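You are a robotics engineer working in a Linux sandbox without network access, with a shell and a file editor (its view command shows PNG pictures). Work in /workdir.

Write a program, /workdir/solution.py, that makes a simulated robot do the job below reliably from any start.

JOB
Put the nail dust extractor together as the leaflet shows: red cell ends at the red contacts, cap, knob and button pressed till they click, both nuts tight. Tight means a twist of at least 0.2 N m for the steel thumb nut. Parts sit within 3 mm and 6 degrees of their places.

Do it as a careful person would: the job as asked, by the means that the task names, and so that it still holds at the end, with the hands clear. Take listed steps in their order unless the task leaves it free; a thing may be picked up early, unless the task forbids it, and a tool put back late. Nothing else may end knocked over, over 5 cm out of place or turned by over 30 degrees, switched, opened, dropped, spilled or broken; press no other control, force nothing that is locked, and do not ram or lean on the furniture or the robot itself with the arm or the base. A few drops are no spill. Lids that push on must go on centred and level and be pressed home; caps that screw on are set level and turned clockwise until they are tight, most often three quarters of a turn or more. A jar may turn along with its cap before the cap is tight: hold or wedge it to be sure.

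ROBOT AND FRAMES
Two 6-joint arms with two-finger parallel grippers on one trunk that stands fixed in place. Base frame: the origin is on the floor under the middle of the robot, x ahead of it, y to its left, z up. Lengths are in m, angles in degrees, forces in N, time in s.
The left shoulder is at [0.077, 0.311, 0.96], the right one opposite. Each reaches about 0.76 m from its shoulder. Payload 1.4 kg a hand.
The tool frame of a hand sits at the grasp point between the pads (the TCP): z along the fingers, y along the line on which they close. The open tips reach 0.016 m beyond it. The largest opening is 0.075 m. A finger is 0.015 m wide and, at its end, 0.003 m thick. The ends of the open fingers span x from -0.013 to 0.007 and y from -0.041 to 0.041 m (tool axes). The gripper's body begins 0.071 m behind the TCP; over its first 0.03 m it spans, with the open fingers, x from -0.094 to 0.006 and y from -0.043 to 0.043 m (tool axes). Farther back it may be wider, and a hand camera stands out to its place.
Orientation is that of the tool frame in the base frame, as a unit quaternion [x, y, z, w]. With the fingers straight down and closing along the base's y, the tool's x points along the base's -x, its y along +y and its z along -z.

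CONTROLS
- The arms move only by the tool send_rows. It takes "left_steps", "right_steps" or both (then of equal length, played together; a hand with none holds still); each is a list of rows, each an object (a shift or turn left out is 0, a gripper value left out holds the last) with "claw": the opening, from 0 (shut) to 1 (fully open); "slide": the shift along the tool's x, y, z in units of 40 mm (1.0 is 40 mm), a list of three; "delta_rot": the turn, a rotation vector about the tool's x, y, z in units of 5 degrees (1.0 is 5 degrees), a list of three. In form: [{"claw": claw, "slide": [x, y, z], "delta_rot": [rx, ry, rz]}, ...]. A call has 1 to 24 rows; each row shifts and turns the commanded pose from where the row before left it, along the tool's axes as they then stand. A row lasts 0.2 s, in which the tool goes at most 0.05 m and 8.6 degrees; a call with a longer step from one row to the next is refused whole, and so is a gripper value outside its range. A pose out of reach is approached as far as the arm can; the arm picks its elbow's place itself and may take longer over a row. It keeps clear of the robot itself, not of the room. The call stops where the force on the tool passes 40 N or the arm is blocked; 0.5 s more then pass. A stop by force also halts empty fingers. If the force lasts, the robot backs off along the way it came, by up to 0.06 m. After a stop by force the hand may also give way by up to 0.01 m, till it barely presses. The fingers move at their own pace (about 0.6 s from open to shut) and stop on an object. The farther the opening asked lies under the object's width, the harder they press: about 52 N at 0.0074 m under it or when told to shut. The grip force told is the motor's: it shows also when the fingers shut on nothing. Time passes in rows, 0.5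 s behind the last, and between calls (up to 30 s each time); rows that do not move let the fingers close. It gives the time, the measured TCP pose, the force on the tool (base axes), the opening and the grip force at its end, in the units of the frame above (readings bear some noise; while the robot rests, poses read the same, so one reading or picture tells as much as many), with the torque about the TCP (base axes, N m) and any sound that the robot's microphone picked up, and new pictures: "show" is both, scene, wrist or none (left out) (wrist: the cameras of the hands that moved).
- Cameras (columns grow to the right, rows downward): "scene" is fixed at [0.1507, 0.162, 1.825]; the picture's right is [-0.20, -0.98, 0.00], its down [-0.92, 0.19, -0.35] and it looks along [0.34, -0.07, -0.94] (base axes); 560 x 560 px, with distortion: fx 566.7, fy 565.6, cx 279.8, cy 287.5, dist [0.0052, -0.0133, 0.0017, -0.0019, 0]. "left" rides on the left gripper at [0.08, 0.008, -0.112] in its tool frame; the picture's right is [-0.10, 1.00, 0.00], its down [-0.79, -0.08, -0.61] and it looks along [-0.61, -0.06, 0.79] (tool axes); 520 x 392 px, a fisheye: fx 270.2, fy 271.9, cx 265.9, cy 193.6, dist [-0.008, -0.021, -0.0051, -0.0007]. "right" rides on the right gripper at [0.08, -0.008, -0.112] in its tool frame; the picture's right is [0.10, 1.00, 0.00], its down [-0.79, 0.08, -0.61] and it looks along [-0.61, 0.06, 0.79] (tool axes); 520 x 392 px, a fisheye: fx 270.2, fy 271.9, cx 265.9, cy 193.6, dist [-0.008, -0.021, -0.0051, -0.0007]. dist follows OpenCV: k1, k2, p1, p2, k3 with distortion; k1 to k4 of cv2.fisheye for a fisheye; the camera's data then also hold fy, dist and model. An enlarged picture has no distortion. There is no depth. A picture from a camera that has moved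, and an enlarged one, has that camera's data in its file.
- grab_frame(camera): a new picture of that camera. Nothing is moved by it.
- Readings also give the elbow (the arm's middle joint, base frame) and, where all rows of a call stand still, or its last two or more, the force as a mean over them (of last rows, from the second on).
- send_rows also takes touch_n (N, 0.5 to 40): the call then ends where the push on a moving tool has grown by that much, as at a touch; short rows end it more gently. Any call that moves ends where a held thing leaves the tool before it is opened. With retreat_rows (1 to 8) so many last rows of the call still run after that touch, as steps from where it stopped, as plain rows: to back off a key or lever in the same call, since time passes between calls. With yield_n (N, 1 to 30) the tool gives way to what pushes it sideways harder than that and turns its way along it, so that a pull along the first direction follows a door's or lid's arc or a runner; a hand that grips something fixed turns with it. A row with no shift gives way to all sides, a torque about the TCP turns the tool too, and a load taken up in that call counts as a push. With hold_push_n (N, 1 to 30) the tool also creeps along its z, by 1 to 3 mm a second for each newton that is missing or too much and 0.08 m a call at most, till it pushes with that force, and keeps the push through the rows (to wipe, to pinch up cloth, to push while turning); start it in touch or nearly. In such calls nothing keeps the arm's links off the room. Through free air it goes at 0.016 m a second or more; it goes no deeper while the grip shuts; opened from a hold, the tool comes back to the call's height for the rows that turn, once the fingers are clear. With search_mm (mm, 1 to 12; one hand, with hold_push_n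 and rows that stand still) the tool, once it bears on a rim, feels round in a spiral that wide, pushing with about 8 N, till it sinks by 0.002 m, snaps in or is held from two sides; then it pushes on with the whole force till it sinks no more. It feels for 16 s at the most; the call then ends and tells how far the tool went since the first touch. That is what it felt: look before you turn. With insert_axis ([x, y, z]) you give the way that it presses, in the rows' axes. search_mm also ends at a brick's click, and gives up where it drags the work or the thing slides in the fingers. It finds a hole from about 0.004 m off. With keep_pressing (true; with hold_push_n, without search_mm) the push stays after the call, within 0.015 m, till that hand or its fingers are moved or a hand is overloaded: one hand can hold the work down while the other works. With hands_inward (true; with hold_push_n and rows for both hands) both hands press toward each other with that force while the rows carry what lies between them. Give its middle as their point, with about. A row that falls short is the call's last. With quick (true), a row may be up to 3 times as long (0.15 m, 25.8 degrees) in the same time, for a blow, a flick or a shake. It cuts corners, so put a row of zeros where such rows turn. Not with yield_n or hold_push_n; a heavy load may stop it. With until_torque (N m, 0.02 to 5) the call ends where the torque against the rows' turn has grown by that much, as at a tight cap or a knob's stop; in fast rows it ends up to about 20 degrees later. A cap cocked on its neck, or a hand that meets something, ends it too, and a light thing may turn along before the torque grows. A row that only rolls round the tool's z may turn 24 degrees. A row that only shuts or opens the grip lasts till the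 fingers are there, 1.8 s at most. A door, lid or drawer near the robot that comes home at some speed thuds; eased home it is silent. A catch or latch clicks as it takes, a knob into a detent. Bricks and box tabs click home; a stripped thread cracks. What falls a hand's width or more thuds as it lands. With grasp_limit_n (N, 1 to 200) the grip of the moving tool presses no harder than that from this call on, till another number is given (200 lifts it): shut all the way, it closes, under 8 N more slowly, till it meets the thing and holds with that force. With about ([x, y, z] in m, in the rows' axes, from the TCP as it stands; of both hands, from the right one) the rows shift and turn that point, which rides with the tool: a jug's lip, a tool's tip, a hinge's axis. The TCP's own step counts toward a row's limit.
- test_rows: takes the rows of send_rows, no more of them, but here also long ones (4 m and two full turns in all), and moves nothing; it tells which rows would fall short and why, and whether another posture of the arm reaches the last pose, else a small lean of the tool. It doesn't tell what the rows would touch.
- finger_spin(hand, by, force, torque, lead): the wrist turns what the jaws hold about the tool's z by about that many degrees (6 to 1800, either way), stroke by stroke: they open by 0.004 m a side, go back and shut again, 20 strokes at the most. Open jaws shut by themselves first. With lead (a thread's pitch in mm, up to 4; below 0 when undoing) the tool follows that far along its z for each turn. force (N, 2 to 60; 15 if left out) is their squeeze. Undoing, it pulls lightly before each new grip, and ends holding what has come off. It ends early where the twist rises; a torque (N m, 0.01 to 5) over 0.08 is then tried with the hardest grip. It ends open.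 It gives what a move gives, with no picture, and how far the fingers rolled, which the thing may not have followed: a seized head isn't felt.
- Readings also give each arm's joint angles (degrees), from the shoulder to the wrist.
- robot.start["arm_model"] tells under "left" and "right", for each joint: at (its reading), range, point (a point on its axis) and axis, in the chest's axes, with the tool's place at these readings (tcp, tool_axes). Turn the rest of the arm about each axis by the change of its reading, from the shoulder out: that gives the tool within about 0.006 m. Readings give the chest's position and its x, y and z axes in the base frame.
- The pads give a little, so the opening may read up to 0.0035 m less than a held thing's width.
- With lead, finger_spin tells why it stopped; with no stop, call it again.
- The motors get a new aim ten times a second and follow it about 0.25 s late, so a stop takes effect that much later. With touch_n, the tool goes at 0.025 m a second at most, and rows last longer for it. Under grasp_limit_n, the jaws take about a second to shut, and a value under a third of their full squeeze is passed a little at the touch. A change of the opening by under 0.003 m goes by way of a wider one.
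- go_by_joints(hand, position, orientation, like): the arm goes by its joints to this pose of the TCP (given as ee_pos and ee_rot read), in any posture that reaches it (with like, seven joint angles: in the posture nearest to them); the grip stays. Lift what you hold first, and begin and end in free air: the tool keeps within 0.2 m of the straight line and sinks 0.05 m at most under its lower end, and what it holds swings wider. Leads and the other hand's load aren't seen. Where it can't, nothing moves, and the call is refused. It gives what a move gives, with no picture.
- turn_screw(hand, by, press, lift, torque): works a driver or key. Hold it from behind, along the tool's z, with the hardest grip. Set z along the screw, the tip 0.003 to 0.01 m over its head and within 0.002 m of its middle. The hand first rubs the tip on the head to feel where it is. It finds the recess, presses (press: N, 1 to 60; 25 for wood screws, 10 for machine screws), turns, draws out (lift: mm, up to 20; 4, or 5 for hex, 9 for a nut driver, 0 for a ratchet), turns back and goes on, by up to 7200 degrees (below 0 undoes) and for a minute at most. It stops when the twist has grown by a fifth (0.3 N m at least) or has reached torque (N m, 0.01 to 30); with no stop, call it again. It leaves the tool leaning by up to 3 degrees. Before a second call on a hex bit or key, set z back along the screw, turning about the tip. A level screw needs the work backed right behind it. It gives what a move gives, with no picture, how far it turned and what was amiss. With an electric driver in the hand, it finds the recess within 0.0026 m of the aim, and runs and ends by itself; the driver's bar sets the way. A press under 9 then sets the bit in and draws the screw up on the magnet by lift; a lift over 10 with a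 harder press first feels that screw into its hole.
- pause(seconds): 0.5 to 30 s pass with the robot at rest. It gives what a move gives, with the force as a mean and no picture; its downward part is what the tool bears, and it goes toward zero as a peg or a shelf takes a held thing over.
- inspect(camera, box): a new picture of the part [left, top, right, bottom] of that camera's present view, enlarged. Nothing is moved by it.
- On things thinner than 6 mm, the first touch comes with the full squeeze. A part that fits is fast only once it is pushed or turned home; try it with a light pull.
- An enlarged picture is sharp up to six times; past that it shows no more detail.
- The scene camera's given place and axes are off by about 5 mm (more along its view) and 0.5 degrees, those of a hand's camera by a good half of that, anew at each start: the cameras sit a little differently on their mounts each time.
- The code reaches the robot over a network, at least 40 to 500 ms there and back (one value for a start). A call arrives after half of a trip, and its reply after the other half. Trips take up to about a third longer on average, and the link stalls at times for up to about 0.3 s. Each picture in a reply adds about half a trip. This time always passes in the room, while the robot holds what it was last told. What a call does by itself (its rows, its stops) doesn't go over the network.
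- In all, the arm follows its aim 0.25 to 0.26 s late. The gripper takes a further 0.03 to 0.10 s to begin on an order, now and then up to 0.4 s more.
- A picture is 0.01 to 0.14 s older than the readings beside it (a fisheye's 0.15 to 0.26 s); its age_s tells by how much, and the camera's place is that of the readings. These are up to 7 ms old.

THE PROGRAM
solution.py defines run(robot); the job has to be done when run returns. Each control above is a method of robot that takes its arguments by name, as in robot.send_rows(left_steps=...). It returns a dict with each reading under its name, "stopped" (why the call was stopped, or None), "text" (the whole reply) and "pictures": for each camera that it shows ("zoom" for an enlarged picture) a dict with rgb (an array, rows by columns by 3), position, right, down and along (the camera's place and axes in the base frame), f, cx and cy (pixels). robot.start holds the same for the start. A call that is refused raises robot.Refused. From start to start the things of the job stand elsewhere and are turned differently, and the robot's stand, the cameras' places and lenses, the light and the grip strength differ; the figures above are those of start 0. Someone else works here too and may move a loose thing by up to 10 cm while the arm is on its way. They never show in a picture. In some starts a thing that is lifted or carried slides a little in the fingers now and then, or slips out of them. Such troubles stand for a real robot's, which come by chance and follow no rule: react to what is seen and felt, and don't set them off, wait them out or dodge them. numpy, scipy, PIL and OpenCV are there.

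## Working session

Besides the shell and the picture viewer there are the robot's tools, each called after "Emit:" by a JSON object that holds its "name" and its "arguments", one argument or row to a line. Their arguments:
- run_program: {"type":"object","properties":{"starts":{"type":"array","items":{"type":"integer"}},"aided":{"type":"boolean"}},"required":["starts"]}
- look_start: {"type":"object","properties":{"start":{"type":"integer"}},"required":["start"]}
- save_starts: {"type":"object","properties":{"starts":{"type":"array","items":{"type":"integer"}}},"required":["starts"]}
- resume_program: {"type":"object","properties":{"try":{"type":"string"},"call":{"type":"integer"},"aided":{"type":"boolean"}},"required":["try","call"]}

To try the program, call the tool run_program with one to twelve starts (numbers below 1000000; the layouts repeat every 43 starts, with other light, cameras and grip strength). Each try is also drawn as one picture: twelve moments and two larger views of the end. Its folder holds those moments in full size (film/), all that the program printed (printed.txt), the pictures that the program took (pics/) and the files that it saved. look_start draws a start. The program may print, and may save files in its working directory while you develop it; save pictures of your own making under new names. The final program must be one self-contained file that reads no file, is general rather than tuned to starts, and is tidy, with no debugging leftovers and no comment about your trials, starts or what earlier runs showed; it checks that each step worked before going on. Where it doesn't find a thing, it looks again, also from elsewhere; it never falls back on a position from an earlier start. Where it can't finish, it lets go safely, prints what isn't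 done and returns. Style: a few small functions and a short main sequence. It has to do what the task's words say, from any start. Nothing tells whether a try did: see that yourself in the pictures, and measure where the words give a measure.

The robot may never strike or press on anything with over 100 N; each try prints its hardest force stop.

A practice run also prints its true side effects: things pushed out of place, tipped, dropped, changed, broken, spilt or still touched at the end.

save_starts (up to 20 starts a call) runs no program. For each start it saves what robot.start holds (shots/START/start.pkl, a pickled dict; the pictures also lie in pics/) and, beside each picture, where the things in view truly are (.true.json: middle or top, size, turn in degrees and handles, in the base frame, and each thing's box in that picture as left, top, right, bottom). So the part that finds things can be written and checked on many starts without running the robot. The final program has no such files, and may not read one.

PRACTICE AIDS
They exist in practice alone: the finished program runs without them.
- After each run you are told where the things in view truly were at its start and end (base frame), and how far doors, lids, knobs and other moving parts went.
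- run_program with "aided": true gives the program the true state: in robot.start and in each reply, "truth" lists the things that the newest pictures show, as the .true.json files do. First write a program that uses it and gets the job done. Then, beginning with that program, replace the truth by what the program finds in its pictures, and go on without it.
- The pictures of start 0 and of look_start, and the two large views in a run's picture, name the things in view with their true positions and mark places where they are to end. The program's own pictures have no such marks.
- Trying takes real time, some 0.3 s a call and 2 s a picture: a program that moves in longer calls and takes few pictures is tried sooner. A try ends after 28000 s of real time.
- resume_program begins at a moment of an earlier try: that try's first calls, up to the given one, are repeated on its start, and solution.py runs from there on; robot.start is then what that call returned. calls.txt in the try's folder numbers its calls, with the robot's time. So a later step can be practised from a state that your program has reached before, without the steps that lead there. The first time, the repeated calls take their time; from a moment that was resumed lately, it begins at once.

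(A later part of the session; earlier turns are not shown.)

View /tmp/m.png

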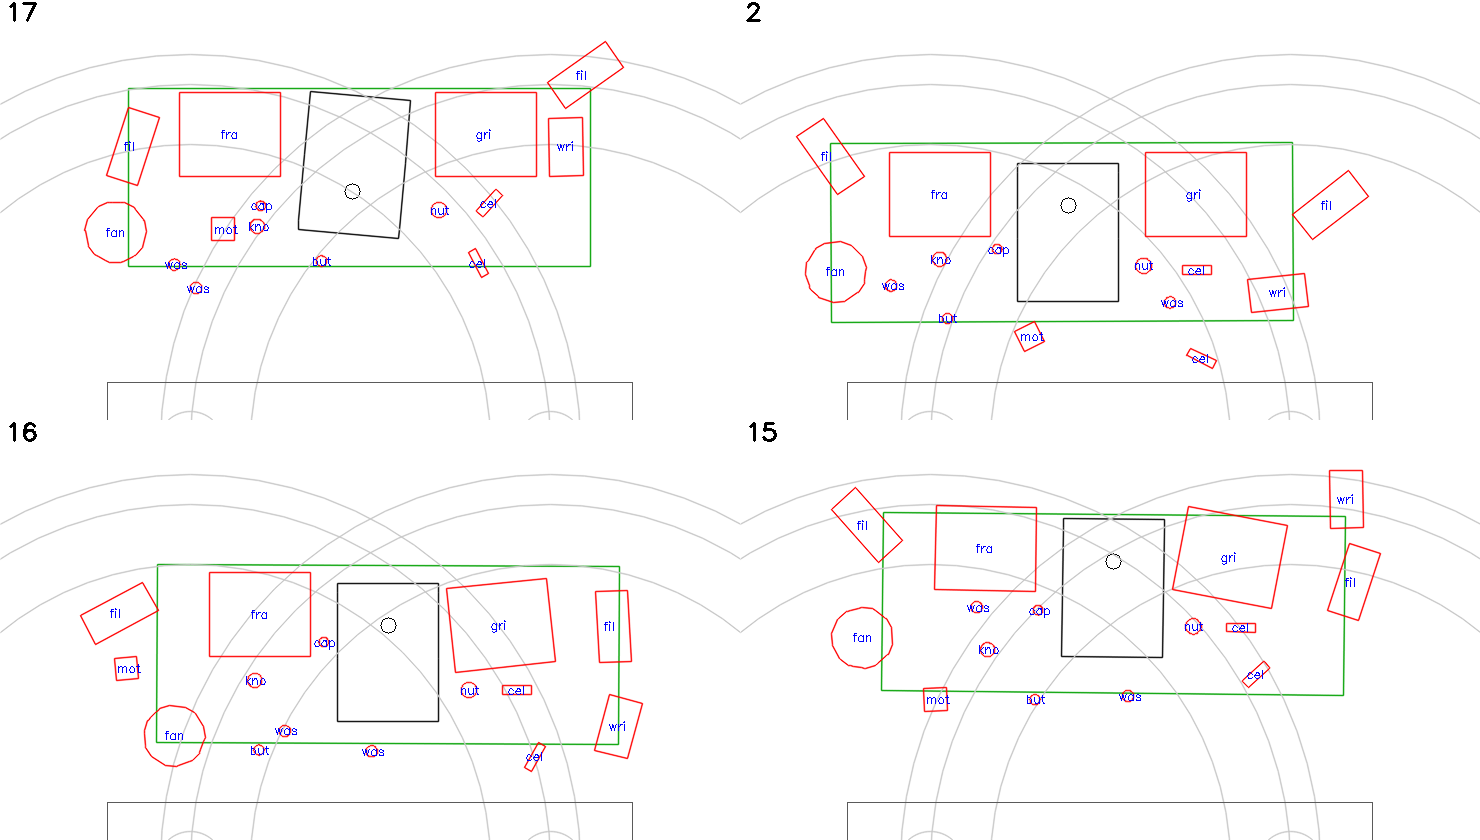

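```bash
cd /workdir; wc -l src/*.py; cat src/a_geometry.py src/ab_dbg.py
```

```text
  151 src/a_geometry.py
   47 src/ab_dbg.py
  237 src/b_vision.py
  169 src/c_models.py
   64 src/cb_find.py
  236 src/d_arm.py
  193 src/e_bench.py
  211 src/f_plan.py
  153 src/g_move.py
  108 src/h_fit.py
   75 src/z_main.py
 1644 total
"""Assembles the nail dust extractor.

Shape models are fitted to the edges in the hand cameras' pictures. The housing doubles as the
target on which the arms are calibrated. Poses are 4 x 4 matrices in m; models are written in mm.
"""
from dataclasses import dataclass, field
from functools import cached_property, lru_cache
from itertools import islice, product

import cv2
import numpy as np
from numpy.linalg import inv, norm
from scipy.spatial.transform import Rotation

MM, DEG = 0.001, np.pi / 180


class Trouble(Exception):
    """A step has not worked."""


# ---------------------------------------------------------------- geometry

def rot(x=0.0, y=0.0, z=0.0):
    return cv2.Rodrigues(np.array([x, y, z], float))[0]


def rotvec(R):
    return Rotation.from_matrix(R).as_rotvec()


def frame(place=(0, 0, 0), R=None):
    T = np.eye(4)
    T[:3, 3] = place
    if R is not None:
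        T[:3, :3] = R
    return T


def spot(x=0, y=0, z=0, yaw=0):
    """A level pose, in mm and degrees."""
    return frame(np.array([x, y, z]) * MM, rot(z=yaw * DEG))


def apply(T, points):
    return points @ T[:3, :3].T + T[:3, 3]


def unit(v):
    return v / (norm(v, axis=-1, keepdims=True) + 1e-12)


def moved(T, step):
    return frame(T[:3, 3] + step[:3], rot(*step[3:]) @ T[:3, :3])


def raised(T, height):
    return frame((0, 0, height)) @ T


def offset(T, origin):
    """The shift and turn that take the origin to T."""
    return np.r_[T[:3, 3] - origin[:3, 3], rotvec(T[:3, :3] @ origin[:3, :3].T)]


def yaw_of(T):
    return np.arctan2(T[1, 0] - T[0, 1], T[0, 0] + T[1, 1])


def tilt_of(T):
    return np.arccos(np.clip(T[2, 2], -1, 1))


def spread(shift, turn):
    """The covariance of a pose, from standard deviations in mm and degrees."""
    return np.diag(np.r_[np.broadcast_to(shift, 3) * MM, np.broadcast_to(turn, 3) * DEG] ** 2)


# ---------------------------------------------------------------- kinematics

DOWN = np.diag([-1.0, 1.0, -1.0])
SIGN = {"left": 1, "right": -1}
BASE = {side: np.array([0.06, 0.3 * sign, 0.96]) for side, sign in SIGN.items()}
UPPER, FORE, BEND = 0.264, np.hypot(0.245, 0.06), np.arctan2(0.06, 0.245)
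WRIST = np.array([0.044, 0, 0.1663])
LOW = np.array([-140, -80, 30, -86, -80, -116]) * DEG
HIGH = np.array([140, 112, 170, 86, 80, 116]) * DEG


def pitches(q):
    """How far the upper arm, the forearm and the wrist lean from the vertical."""
    return np.cumsum(q[..., 1:4], axis=-1) - [0, BEND, 0]


def forward(side, q):
    """The tool's pose; q holds yaw, shoulder, elbow, wrist, lean and roll."""
    turn, pitch, links = rot(z=q[0]), pitches(q), np.array([UPPER, FORE, 0.074])
    R = turn @ rot(y=pitch[2] - np.pi) @ rot(x=q[4]) @ rot(z=q[5]) @ DOWN
    return frame(BASE[side] + turn @ [0.02 + links @ np.sin(pitch), 0, links @ np.cos(pitch)] + R @ WRIST, R)


def inverse(side, T):
    """The joint angles for a pose, or for each of a row of poses."""
    x, y, z = (T[..., :3, 3] - T[..., :3, :3] @ WRIST - BASE[side]).T
    yaw, (ahead, left, up) = np.arctan2(y, x), np.moveaxis((T[..., :3, :3] @ DOWN).T, 1, 0)
    out, across = np.cos(yaw) * ahead + np.sin(yaw) * left, np.cos(yaw) * left - np.sin(yaw) * ahead
    pitch, lean, roll = np.arctan2(out[2], up[2]), -np.arcsin(across[2]), np.arctan2(across[0], across[1])
    r, h = np.hypot(x, y) - 0.02 + 0.074 * np.sin(pitch), z + 0.074 * np.cos(pitch)
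    e = np.arccos(np.clip((r * r + h * h - UPPER ** 2 - FORE ** 2) / (2 * UPPER * FORE), -1, 1))
    a = np.arctan2(r, h) - np.arctan2(FORE * np.sin(e), UPPER + FORE * np.cos(e))
    return np.array([yaw, a, e + BEND, pitch + np.pi - a - e - BEND, lean, roll]).T


def derivative(pose_at, x):
    """How a pose shifts and turns with each of its parameters."""
    T = pose_at(x)
    return np.array([offset(pose_at(x + 1e-5 * e), T) / 1e-5 for e in np.eye(len(x))]).T


def leeway(q):
    """The angle by which the joints keep inside their ranges."""
    return np.minimum(q - LOW, HIGH - q).min(-1)


def body_gap(T):
    """How near the hand comes to the robot's deck and to the feet of its arms."""
    balls = np.array([[87, 0, -120, 22], [-79, 0, -86, 44], [-43, 0, -199, 47], [0, 44, -80, 4], [0, -44, -80, 4],
                      [0, 41, -5, 9], [0, -41, -5, 9]]) * MM
    x, y, z = apply(T, balls[:, :3]).T
    deck = norm(np.maximum([x - 0.162, np.abs(y) - 0.438, z - 0.856, 0.777 - z], 0), axis=0)
    foot = norm(np.maximum([np.hypot(x - 0.06, np.abs(y) - 0.3) - 0.055, z - 1.008], 0), axis=0)
    return (np.minimum(deck, foot) - balls[:, 3]).min()


def hand_pose(place, yaw=0.0, tilt=0.0):
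    """Fingers down, turned by yaw and then tilted away from their camera, in degrees."""
    return frame(place, rot(z=yaw * DEG) @ rot(y=-tilt * DEG) @ DOWN)


def read_pose(reading, side):
    return frame(reading[side + "_ee_pos"], Rotation.from_quat(reading[side + "_ee_rot"]).as_matrix())


def read_joints(reading, side):
    """The joint angles that agree best with both the angles and the pose that were read."""
    j, sign = np.array(reading[side + "_joint angles"]) * DEG, SIGN[side]
    q = np.array([-sign * j[0], j[1], j[3], j[4], sign * (j[5] - np.pi / 2), sign * j[6]])
    J = derivative(lambda x: forward(side, x), q)
    weighted = J.T @ inv(spread(0.1, 0.05))
    return q + np.linalg.solve(weighted @ J + np.eye(6) / (0.04 * DEG) ** 2,
                               weighted @ offset(read_pose(reading, side), forward(side, q)))
import sys, time, pickle, os
np.set_printoptions(precision=2, suppress=True, linewidth=200)
U = np.array([1e3] * 3 + [1 / DEG] * 3)
LOG = {}
def note(*a):
    if LOG.get("robot") is None: return
    if "f" not in LOG: LOG["f"] = open("log.txt", "w", buffering=1)
    print("%d|%.0f" % (LOG["robot"]._n - 1, time.process_time()), *[("%.2f" % x if isinstance(x, (float, np.floating)) else x) for x in a], file=LOG["f"])
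def keep(tag, view, items=(), **more):
    if LOG.get("robot") is None: return
    os.makedirs("views", exist_ok=True); LOG["n"] = LOG.get("n", 0) + 1
    name = "views/%03d_%s" % (LOG["n"], tag.replace(" ", "_"))
    cv2.imwrite(name + ".png", view.rgb[:, :, ::-1])
    ident = lambda s: getattr(s, "tag", None)
    pickle.dump(dict(f=view.f, c=view.centre, pose=view.pose, blockers=[(ident(s), T) for s, T in view.blockers], items=[(ident(s), T) for s, T in items], **more), open(name + ".pkl", "wb"))
    note("  kept", name)
def trace(arm, r):
    if LOG.get("robot") is None: return
    for line in r["text"].split("\n"):
        if not line.startswith(("time_s", "left_", "right_", "chest", "stop", "left joints", "right joints", "truth")) and line.strip(): note("TEXT", line[:300])
    if "t" not in LOG: LOG["t"] = open("trace.pkl", "wb")
    pickle.dump(dict(n=LOG["robot"]._n - 1, side=arm.side, aim=arm.aim, q=arm.q, lag=arm.lag.copy(), r={k: v for k, v in r.items() if k not in ("pictures", "truth")}), LOG["t"]); LOG["t"].flush()
class Pk(pickle.Pickler):
    def persistent_id(self, o):
        if o is LOG["robot"]: return ("robot", 0)
        if isinstance(o, Kind): return ("kind", KINDS.index(o))
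        if isinstance(o, Step): return ("step", STEPS.index(o))
        if isinstance(o, type) and o.__name__ in ("Bench", "Arm", "Calibration", "Part", "Plan"): return ("cls", o.__name__)
class Uk(pickle.Unpickler):
    def persistent_load(self, p): return LOG["robot"] if p[0] == "robot" else KINDS[p[1]] if p[0] == "kind" else STEPS[p[1]] if p[0] == "step" else globals()[p[1]]
def checkpoint(bench, step, **more):
    if LOG.get("robot") is None: return
    n = LOG["robot"]._n - 1 + LOG.get("base", 0); os.makedirs("ck", exist_ok=True)
    with open("ck/%d.pkl" % n, "wb") as f: Pk(f).dump(dict(bench=bench, step=step, **more))
    note("checkpoint", n)
def resumed(robot):
    if robot.start["time_s"] < 1: return None
    import glob
    for f in sorted(glob.glob("/workdir/runs/*_start%s/ck/*.pkl" % os.getcwd().split("start")[-1]), reverse=True):
        d = Uk(open(f, "rb")).load()
        if abs(max(a.reading["time_s"] for a in d["bench"].arms.values()) - robot.start["time_s"]) < 0.6:
            note("resumed", f, robot._n); LOG["more"] = d; return d["bench"]
    raise RuntimeError("no checkpoint at %s" % robot.start["time_s"])
def truths(robot, names=None):
    r = robot.grab_frame(camera="scene")
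    for t in r.get("truth") or []:
        if names is None or any(n in t["name"] for n in names): note("TRUTH", t["name"], t.get("centre"), t.get("yaw"), t.get("tilt"), t.get("foot_top_z"))
```

```bash
cd /workdir; cat src/c_models.py src/d_arm.py
```

```text
# ---------------------------------------------------------------- the things of the job

MAT_TOP, MAT_THICKNESS = 0.746, 6 * MM
STUDS = [(45, 74.1), (45, -74.1)]


def housing_solids():
    """The origin is under its middle; x points to the fan box, y to the side marked ON."""
    solids = [box(45, 84, 0, 24.5, (-70, 0)), box(69.7, 83.7, 0, 5.9, (45, 0)), box(24, 43.9, 24.5, 30, (-78.1, 0)),
              *rim(70.05, 84.05, 66.35, 80.35, 0, 57.8, (44.95, 0)), *rim(23.45, 23.45, 20, 20, 5.9, 12.4, (45, 0))]
    for s in (1, -1):
        stud = (45, 74.1 * s)
        solids += [drum(7.1, 5.9, 57.8, stud, n=16), drum(2.75, 57.8, 103.2, stud, n=16), drum(2.75, 103.2, 104.2, stud, 2, 16),
                   drum(2.65, 24.5, 35, (-78.1, 69.2 * s), n=16)]
        solids += [box(6, 2.6, 30, 40.8, (x, 28.4 * s)) for x in (-89.6, -66.6)]
        solids += [box(half, 3.5, 30, 37.7, (x, 16.5 * s)) for x, half in ((-99, 1.7), (-78.1, 3.85), (-57.2, 1.7))]
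        solids += [box(2, 2, 14.2, 44.2, (x + 10 * k, 82.2 * s)) for x in (-8, 68) for k in range(4)]
    return solids


def fan_solids():
    blade = np.array([[[x, c - w, z - d], [x, c + w, z + d], [x, c + w, z + d - t], [x, c - w, z - d - t]]
                      for x, w, z, d, t, c in ((10, 5.6, 6.7, 4.4, 0.6, 0.9), (49.3, 13.8, 6.3, 3.75, 0.4, 0))]) * MM
    return [drum(13.05, 0, 18), hole(2.85, 18)] + [blade @ rot(z=k * 2 * np.pi / 7).T for k in range(7)]


def cell_solids():
    """It lies along x, red end forward."""
    return [s[..., [2, 0, 1]] + [0, 0, 7 * MM] for s in (drum(7, -24.3, 11.3), drum(7, 11.3, 23.7))]


def knob_solids(r, height):
    return [drum(r, 0, height - 2.1), drum(r, height - 2.1, height, top=r - 2.1)]


def rest_solids():
    a = np.arange(16) // 4 * np.pi / 2 + np.arange(16) % 4 * np.pi / 6
    corners = np.repeat([[22, 42], [-22, 42], [-22, -42], [22, -42]], 4, axis=0)
    rings = [np.c_[corners + r * np.c_[np.cos(a), np.sin(a)], [z] * 16] * MM
             for r, z in ((5.9, 29.7), (5.9, 36), (5.1, 39), (3, 41.2), (0.6, 42))]
    return [box(28, 48, 0, 29.7)] + [np.array(pair) for pair in zip(rings, rings[1:])]


def frame_solids():
    return [*rim(70, 84, 61.4, 63.5, 0.7, 11.9), box(61, 6.3, 0.7, 18.8), *(hole(3.7, 11.9, (0, y)) for y in (74, -74)),
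            *(box(3, 63.5, 0.7, 2.7, (17.8 * k, 0)) for k in range(-3, 4))]


def grille_solids():
    return [*rim(70, 84, 62.4, 63.6, 0, 12.5), box(69, 83, 0, 12.3), box(2.8, 17.4, 12.3, 25),
            *(hole(3.7, 12.5, (0, y)) for y in (74, -74))]


@lru_cache(64)
def gripper_shape(opening):
    """The hand in its tool frame, at an opening in whole mm."""
    solids = [box(50, 43, -110, -64, (-44, 0)), drum(32, -250, -110, (-44, 0), n=8)]
    for s in (1, -1):
        rings = [np.array([[x, y, z], [6, y, z], [6, y + t, z], [x, y + t, z]]) * [1, s, 1] * MM for y in [opening / 2]
                 for x, t, z in ((-8, 3, 16), (-26, 8.4, -11.5), (-58, 21, -45), (-94, 21, -64))]
        solids += [np.array(pair) for pair in zip(rings, rings[1:])]
    sh = Shape(solids, 5 * MM); sh.tag = ('gripper', opening); return sh  # dbg
    return Shape(solids, 5 * MM)


HOUSING = Shape(housing_solids())
CAMERA = Shape([box(14, 22, -128, -98, (82, 0)), box(40, 14, -126, -104, (40, 0))], 10 * MM)
FINGER = np.array([[-30.7, 0, -20], [-8.7, 0, 13], [6, 0, 16], [6, 2.9, 16], [6, 8.3, -11.5], [6, 13.4, -25]])
OPEN_FINGERS = Wire([(FINGER + [0, 37.5, 0]) * [1, s, 1] * MM for s in (1, -1)])
HOUSING.tag, OPEN_FINGERS.tag = 'housing', 'fingers'  # dbg
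MAT_HALF = np.array([148.5, 385]) * MM
MAT = Shape([box(*MAT_HALF / MM, -6, 0)], 6 * MM)
LEAFLET = np.array([[[x, 330, z], [420, 330, z], [420, -330, z], [x, -330, z]] for x, z in ((185, 0), (365, 280))]) * MM
SURROUNDINGS = [Shape([solid], 40 * MM) for solid in (LEAFLET, box(400, 20, 0, 400, (0, -660)))]  # from the mat's middle
MAT.tag = 'mat'  # dbg


@dataclass(eq=False)
class Kind:
    """A sort of part. Its origin is under its middle; lengths are in mm."""
    name: str
    shape: Shape
    symmetry: int  # in how many ways it may be turned
    face: float  # the height of its plainest outline
    paint: list  # points on its top, each with its colour
    grips: list  # the hand's yaw, its shift ahead, and the width between the fingers
    band: tuple  # between which heights the fingers hold it
    slides: tuple = (0,)  # shifts along its length at which it looks much the same

    @cached_property
    def turns(self):
        return np.array([spot(yaw=360 * k / self.symmetry) for k in range(self.symmetry)])

    @cached_property
    def plan(self):
        """Its plainest outline from straight above, as points and the ways that the edges run."""
        eye, shape = np.array([0, 0, 5.0]), self.shape
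        i = shape.outline(eye)
        i = i[~shape.hides(eye, shape.points[i]) & (np.abs(shape.points[i, 2] / MM - self.face) < 7.1)]
        i = i[norm(shape.ways[i, :2], axis=1) > 0.5]
        return shape.points[i] * [1, 1, 0], unit(shape.ways[i] * [1, 1, 0])


def ring_of(r, z, colour):
    return [((r * np.cos(a), r * np.sin(a), z), colour) for a in np.arange(6) * np.pi / 3]


def ends_of(z, colour):
    return [((x, y, z), colour) for x in (-50, 25, 50) for y in (-74, 74)]


# A colour is the logarithm of its share of white in each channel, and how much its brightness varies.
BLACK, DARK, GREY = (-1.35, -1.35, -1.35, 0.25), (-0.85, -0.83, -0.8, 0.45), (-0.55, -0.51, -0.45, 0.22)
WHITE, STEEL, PLEATS = (0, 0, 0.03, 0.3), (0.05, 0.08, 0.12, 0.4), (-0.6, -0.57, -0.54, 0.35)
RED, BLUE, YELLOW = (-0.05, -1.2, -1.25, 0.3), (-1.15, -0.6, -0.03, 0.3), (0.13, 0, -1.35, 0.3)
PINK, COPPER = (0.05, -0.28, -0.11, 0.25), (0, -0.24, -0.33, 0.3)
ROUND = 24

MOTOR = Kind("motor", Shape([box(19, 19, 0, 16.8), drum(12, 16.8, 18.7), drum(2.45, 18.7, 44.4, n=16)]), 4, 16.8,
             ring_of(8, 18.7, DARK) + ring_of(16, 16.8, WHITE), [(0, 0, 38)], (8, 16.8))
FAN = Kind("fan", Shape(fan_solids()), 7, 7, ring_of(8, 18, DARK), [(yaw, 0, 26) for yaw in (0, 17, 34)], (11.3, 18))
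CAP = Kind("cap", Shape(knob_solids(8, 12), MM), ROUND, 10, ring_of(3, 12, YELLOW), [(0, 0, 16)], (1.5, 10))
CELL = Kind("cell", Shape(cell_solids(), MM), 1, 7, [((x, 0, 13), BLUE if x < 0 else RED) for x in (-18, -15, -12, 16, 18, 20)],
            [(0, 0, 14), (180, 0, 14), (90, 0, 49), (-90, 0, 49)], (2, 10))
KNOB = Kind("knob", Shape(knob_solids(11.8, 17), MM), ROUND, 15, ring_of(6, 17, GREY) + ring_of(1, 17, GREY),
            [(0, 0, 23.6)], (3, 15))
BUTTON = Kind("button", Shape(knob_solids(8.5, 14), MM), ROUND, 12, ring_of(3, 14, RED), [(0, 0, 17)], (2, 12))
REST = Kind("wrist rest", Shape(rest_solids()), 2, 36, ring_of(18, 42, PINK), [(90, shift, 56) for shift in (0, -20, 20)], (17, 36))
FRAME = Kind("frame", Shape(frame_solids()), 2, 11.9, ends_of(11.9, GREY), [(0, shift, 13) for shift in (0, -20)], (6, 19))
FILTER = Kind("filter", Shape([*rim(59.2, 27, 56.7, 24.8, 0, 15.4), box(58, 26, 0, 11)]), 2, 15.4, ring_of(18, 12, PLEATS),
              [(0, shift, 54) for shift in (-20, 20, -35)], (8.5, 15.4), (0, 11, -11, 22, -22, 33, -33))
GRILLE = Kind("grille", Shape(grille_solids()), 2, 12.5, ends_of(12.5, COPPER), [(90, 0, 5.6), (0, 0, 34.8)], (14, 25))
WASHER = Kind("washer", Shape([drum(9.5, 0, 8), hole(3.4, 8)], MM), ROUND, 8, ring_of(6.5, 8, BLACK), [(0, 0, 19)], (0.7, 8))
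NUT = Kind("nut", Shape([drum(10.5, 0, 4), drum(12.9, 4, 13), hole(3.07, 13)], MM), ROUND, 13, ring_of(8, 13, STEEL),
           [(0, 0, 25.5)], (2.5, 13))
KINDS = [FRAME, GRILLE, FILTER, REST, FAN, MOTOR, CELL, CAP, BUTTON, WASHER, KNOB, NUT]
for k in KINDS: k.shape.tag = k.name  # dbg


@dataclass(eq=False)
class Step:
    """A part's place in the housing."""
    kind: Kind
    seat: np.ndarray
    entry: float  # how many mm above its seat it meets what guides it
    clicks: bool = False
    drop: float = 0  # how many mm above its seat the fingers have to leave it
    guide: Shape = None  # what guides it, where that has play in the housing


def set_at(shape, T):
    return [apply(T, solid) for solid in shape.solids]


def stud_top(stud, low):
    return Shape([drum(2.75, low, 103.2, stud, n=16), drum(2.75, 103.2, 104.2, stud, 2, 16)], MM)


STEPS = [Step(MOTOR, spot(45, 0, 6), 6.5),
         Step(FAN, spot(45, 0, 26), 25.5, guide=Shape(set_at(MOTOR.shape, spot(45, 0, 6)))),
         Step(CAP, spot(45, 0, 44), 7.5, True, guide=Shape([drum(13.05, 38, 44, (45, 0)), drum(2.45, 44, 50.4, (45, 0), n=16)], MM)),
         Step(CELL, spot(-89.6, 0, 31, 90), 8), Step(CELL, spot(-66.6, 0, 31, -90), 8),
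         Step(KNOB, spot(-78.1, -69.2, 26.2), 9, True), Step(BUTTON, spot(-78.1, 69.2, 26.2), 9, True),
         Step(REST, spot(-78.1, 0, 25), 5), Step(FRAME, spot(45, 0, 58), 46),
         *(Step(FILTER, spot(45, y, 61.3), 8.7, drop=9.5, guide=Shape(set_at(FRAME.shape, spot(45, 0, 58)))) for y in (35, -35)),
         Step(GRILLE, spot(45, 0, 70), 34),
         *(Step(WASHER, spot(*stud, 82.5), 21.5, guide=stud_top(stud, 83)) for stud in STUDS),
         *(Step(NUT, spot(*stud, 90.5), 13.5, guide=stud_top(stud, 91)) for stud in STUDS)]
for i, st in enumerate(STEPS): st.guide and setattr(st.guide, 'tag', ('guide', i))  # dbg
# ---------------------------------------------------------------- calibration

def bend(q, errors):
    """What the true joint angles have beyond their readings: offsets, and a sag under the arm's weight."""
    sag = np.zeros((3, 6))
    sag[[0, 1, 1, 2], [1, 1, 2, 3]] = errors[6:10]
    return errors[:6] + np.sin(pitches(q)) @ sag


def true_pose(side, q, errors):
    return frame(errors[10:13]) @ forward(side, q + bend(q, errors)) @ frame(errors[13:16], rot(*errors[16:]))


class Calibration:
    """A Kalman filter over the housing's pose and the errors of both arms."""

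    DOUBT = np.r_[[2.5 * DEG] * 6, [0.7 * DEG] * 4, [3 * MM] * 3, [0.8 * MM] * 3, [0.3 * DEG] * 3]
    SLOT = {"left": slice(6, 25), "right": slice(25, 44)}

    def __init__(self):
        self.housing, self.errors = frame((0, 0, MAT_TOP)), {side: np.zeros(19) for side in SIGN}
        self.cov = np.diag(np.r_[np.zeros(6), self.DOUBT, self.DOUBT] ** 2)

    def loosen(self, shift, turn):
        """Allows for the housing to have slid by so many mm and degrees."""
        self.cov[:6, :6] += spread([shift, shift, 0], [0, 0, turn])

    def expect(self, side, q):
        """How the housing's apparent pose depends on the state, and its covariance."""
        pose = true_pose(side, q, self.errors[side])
        A = np.eye(6, 44)
        A[:, self.SLOT[side]] = derivative(lambda e: pose @ inv(true_pose(side, q, e)) @ self.housing, self.errors[side])
        tool = A[:, self.SLOT[side]][:, 13:]
        return A, A @ self.cov @ A.T + tool @ spread(0.4, 0.12) @ tool.T

    def update(self, side, q, seen):
        A, cov = self.expect(side, q)
        gain = self.cov @ A.T @ inv(cov)
        step = gain @ offset(seen.pose, self.housing)
        self.cov -= gain @ (cov - seen.cov) @ gain.T
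        self.housing = moved(self.housing, step[:6])
        self.errors = {name: self.errors[name] + step[slot] for name, slot in self.SLOT.items()}


# ---------------------------------------------------------------- the arms

STIFFNESS = np.array([80, 80, 80, 10, 10, 10])
FRICTION = np.array([0.45, 1.15, 1.1, 1.15, 1.05, 0.85]) * DEG
RUN_UP = np.array([0, 0, 0, -1.4, 1.5, 1.5]) * DEG
TRAVEL_HEIGHT, WIDEST = 0.92, 75


def between(a, b, count):
    return [a + (b - a) * (k + 1) / count for k in range(count)]


def size_of(A, B):
    """A step's length in rows."""
    step = offset(B, A)
    return max(norm(step[:3]) / 0.045, norm(step[3:]) / (8 * DEG))


def row_of(step):
    return {"slide": (step[:3, 3] / 0.04).tolist(), "delta_rot": (rotvec(step[:3, :3]) / (5 * DEG)).tolist()}


class Arm:
    """Moves one arm in true coordinates, leading each soft joint by the lag that its friction causes."""

    def __init__(self, robot, side, calibration):
        self.robot, self.side, self.calibration = robot, side, calibration
        self.lens = robot.start["pictures"][side]
        self.mount = inv(read_pose(robot.start, side)) @ camera_pose(self.lens)
        self.lag, self.slack, self.white = np.array([FRICTION, FRICTION]), FRICTION, 5.25
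        self.clicks, self.held = 0, None  # held: the pose in the tool of the part in the fingers
        self.take(robot.start, resync=True)

    def take(self, reading, resync=False):
        self.reading, self.q = reading, read_joints(reading, self.side)
        self.opening = reading[self.side + "_grip_width"] / MM
        self.clicks += "heard: snap" in reading["text"]
        self.halted = reading["stopped"] or ("out of reach" if "approached as far as" in reading["text"] else None)
        if resync or self.halted:
            self.aim, self.command = self.q, read_pose(reading, self.side)
        if reading["stopped"]: note(self.side, "STOP", reading["stopped"])  # dbg
        trace(self, reading)  # dbg

    def pose_at(self, q):
        return true_pose(self.side, q, self.calibration.errors[self.side])

    @property
    def pose(self):
        return self.pose_at(self.q)

    def joints(self, T):
        """The readings at which the tool truly is at T, and the angle that is then left to spare."""
        errors = self.calibration.errors[self.side]
        true = inverse(self.side, frame(-errors[10:13]) @ T @ inv(frame(errors[13:16], rot(*errors[16:]))))
        q = true - bend(true - bend(true, errors), errors)
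        return q, np.minimum(leeway(q), true[..., 2] - LOW[2] + 5 * DEG)

    def leaning(self, T):
        """Joints for the place of T, with the fingers tilted outward as far as the reach demands."""
        axis = unit(np.cross(T[:3, 3] - BASE[self.side], [0, 0, 1]))
        for lean in np.arange(0, 60) * DEG:
            q, spare = self.joints(moved(T, np.r_[0, 0, 0, axis * lean]))
            if spare > 1.5 * DEG:
                return q
        raise Trouble("a place is out of reach")

    def rates(self, q, point):
        """How a point fixed to the tool shifts, and the tool turns, with each joint."""
        return derivative(lambda x: self.pose_at(x) @ frame(point), q)

    def rows(self, aims):
        """Rows that take the command through these joint angles, with what each of them aims at."""
        aim, command, rows = self.aim, self.command, []
        for goal in np.clip(aims, LOW, HIGH):
            count = int(max(1.1 * size_of(command, forward(self.side, goal)), np.abs(goal - aim).max() / (10 * DEG))) + 1
            for aim in between(aim, goal, count):
                step, command = inv(command) @ forward(self.side, aim), forward(self.side, aim)
                rows.append((row_of(step), aim, command))
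        return rows

    def send(self, rows, **options):
        self.take(self.robot.send_rows(**{self.side + "_steps": rows}, **options))

    def play(self, aims, **options):
        """Commands these joint angles in turn."""
        rows = self.rows(aims)
        for start in range(0, len(rows), 24):
            batch = rows[start:start + 24]
            _, self.aim, self.command = batch[-1]
            self.send([row for row, _, _ in batch], **options)
            if self.halted:
                raise Trouble(f"the {self.side} arm was stopped: {self.halted}")

    def lead(self, path):
        """The commands under which the joints keep to a path."""
        steps = np.diff([self.q, *path], axis=0)
        return list(path + np.where(steps > 0, self.lag[1], -self.lag[0]) * (np.abs(steps) > 0.02 * DEG))

    def follow(self, path):
        """Runs a path of joint angles through free air, and learns from where it ends."""
        aims, last = self.lead(path), path[-1] - [self.q, *path][max(len(path) - 4, 0)]
        self.play(aims + [aims[-1]] * 2 + [path[-1]])
        note("    follow", (path[-1] - self.q) / DEG, last / DEG, self.lag[(last > 0) * 1, range(6)] / DEG, self.q[2] / DEG)  # dbg
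        for j in np.flatnonzero(np.abs(last) > 0.6 * DEG):
            lag = self.lag[int(last[j] > 0)]
            lag[j] = np.clip(lag[j] + 0.6 * np.sign(last[j]) * (path[-1][j] - self.q[j]), 0.2 * FRICTION[j], 2.2 * FRICTION[j])

    def line(self, A, B, pace=0.02):
        """Joint angles along a straight line, for so many m a row."""
        step = offset(B, A)
        count = int(max(norm(step[:3]) / pace, norm(step[3:]) / (200 * DEG * pace))) + 2
        return [self.leaning(moved(A, part)) for part in between(np.zeros(6), step, count)]

    def go(self, goal, pace=0.02):
        self.follow(self.line(self.pose, goal, pace))

    def route(self, goal, height):
        """Joint angles that lead up to a height, across and down to the goal."""
        here = self.pose
        up = self.line(here, raised(here, height - here[2, 3]), 0.025) if here[2, 3] < height else [self.q]
        down = self.line(raised(goal, height - goal[2, 3]), goal, 0.025) if goal[2, 3] < height else []
        over = self.leaning(raised(goal, max(height - goal[2, 3], 0)))
        count = int(1.6 * max(size_of(self.pose_at(up[-1]), self.pose_at(over)), np.abs(over - up[-1]).max() / (9 * DEG))) + 2
        return up + [up[-1] + (over - up[-1]) * (1 - np.cos(a)) / 2 for a in between(0, np.pi, count)] + down

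    def travel(self, goal, height=TRAVEL_HEIGHT):
        self.follow(self.route(goal, height))

    def mend(self, goal, point, within):
        """Turns the wrist till the shoulder alone can bring a point of the tool to its place at the goal.
        A stuck joint can't make a small step, so it backs off and takes a run-up."""
        for attempt in range(9):
            rates = self.rates(self.q, point)
            miss = offset(goal @ frame(point), self.pose @ frame(point))
            step = np.linalg.solve(rates[np.ix_([0, 1, 2, 5], [1, 3, 4, 5])], miss[[0, 1, 2, 5]])
            step = np.r_[0, step[0], 0, step[1:]]
            wrong = np.abs(step) * [0, 0, 0, 0.25, 0.18, 0.06] > within
            note("  mend", attempt, step / DEG, "tilt", (miss - rates @ step)[3:5] / DEG, "dz", miss[2] / MM, self.slack[3:] / DEG)  # dbg
            if not wrong.any() or attempt == 8:
                return step[1]
            start, end = self.q + (step + RUN_UP) * wrong, self.q + step * wrong
            lead = np.sign(RUN_UP) * wrong
            self.play(between(self.q, start + lead * FRICTION, 2) + [start + lead * FRICTION]
                      + between(start - lead * self.slack, end - lead * self.slack, 5) + [end - lead * self.slack] * 2 + [end])
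            self.slack = np.clip(self.slack + 0.7 * lead * (self.q - end), 0.3 * FRICTION, 2 * FRICTION)

    def swing(self, depth, q=None):
        """The turn of the shoulder that lowers the hand by that much."""
        return -depth / self.rates(self.q if q is None else q, np.zeros(3))[2, 1]

    def sink(self, angle):
        """Lowers the hand by the shoulder alone, or lifts it."""
        shoulder, start, lag = np.eye(6)[1], self.q, np.sign(angle) * self.lag[int(angle > 0), 1]
        path = between(start + shoulder * 0.7 * lag, start + shoulder * (angle + lag), int(abs(angle) / (0.25 * DEG)) + 2)
        self.play(path + [path[-1]] * 2)
        note("  sink", angle / DEG, (self.q - start) / DEG)  # dbg
        self.rest()

    def rest(self):
        """Lets the command go to where the arm stands."""
        self.play([self.q])

    def push(self, point, force):
        """Presses a point of the tool straight down."""
        twist = self.rates(self.q, point)[2] * -force / STIFFNESS
        twist += FRICTION * np.clip(twist / FRICTION, -1, 1) * 0.7
        start = self.q
        self.play(between(start, start + twist, int(force / 3) + 3) + [start + twist] * 2)
        note("  push", force, offset(self.pose @ frame(point), self.pose_at(start) @ frame(point)) * U, self.reading[self.side + "_contact_force"])  # dbg
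        self.play(between(self.aim, self.q, 3))

        self.send([{"claw": float(np.clip(opening / WIDEST, 0, 1))}])

    def look(self, centre, radius):
        """An enlarged picture of a ball in the room."""
        pose, lens = self.pose @ self.mount, self.lens
        way = apply(inv(pose), centre)
        angle = np.arctan2(norm(way[:2]), way[2])
        angle *= 1 + lens["dist"] @ angle ** np.array([2, 4, 6, 8])
        middle = np.array([lens["cx"], lens["cy"]]) + lens["f"] * angle * unit(way[:2])
        half = int(np.clip(lens["f"] * np.arctan(radius / norm(way)), 44, 150))
        left, top = np.clip(middle - half, 0, np.array(lens["rgb"].shape[1::-1]) - 2 * half).astype(int).tolist()
        reply = self.robot.inspect(camera=self.side, box=[left, top, left + 2 * half, top + 2 * half])
        return View(reply["pictures"]["zoom"], pose, [(gripper_shape(round(self.opening)), self.pose)], self.white)

    def jump(self, T):
        """Goes to a pose as it reads, by the joints; this also tells where the command stands."""
        self.take(self.robot.go_by_joints(hand=self.side, position=T[:3, 3].tolist(),
                                          orientation=Rotation.from_matrix(T[:3, :3]).as_quat().tolist()))
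        if not self.halted:
            self.aim, self.command = inverse(self.side, T), T
```

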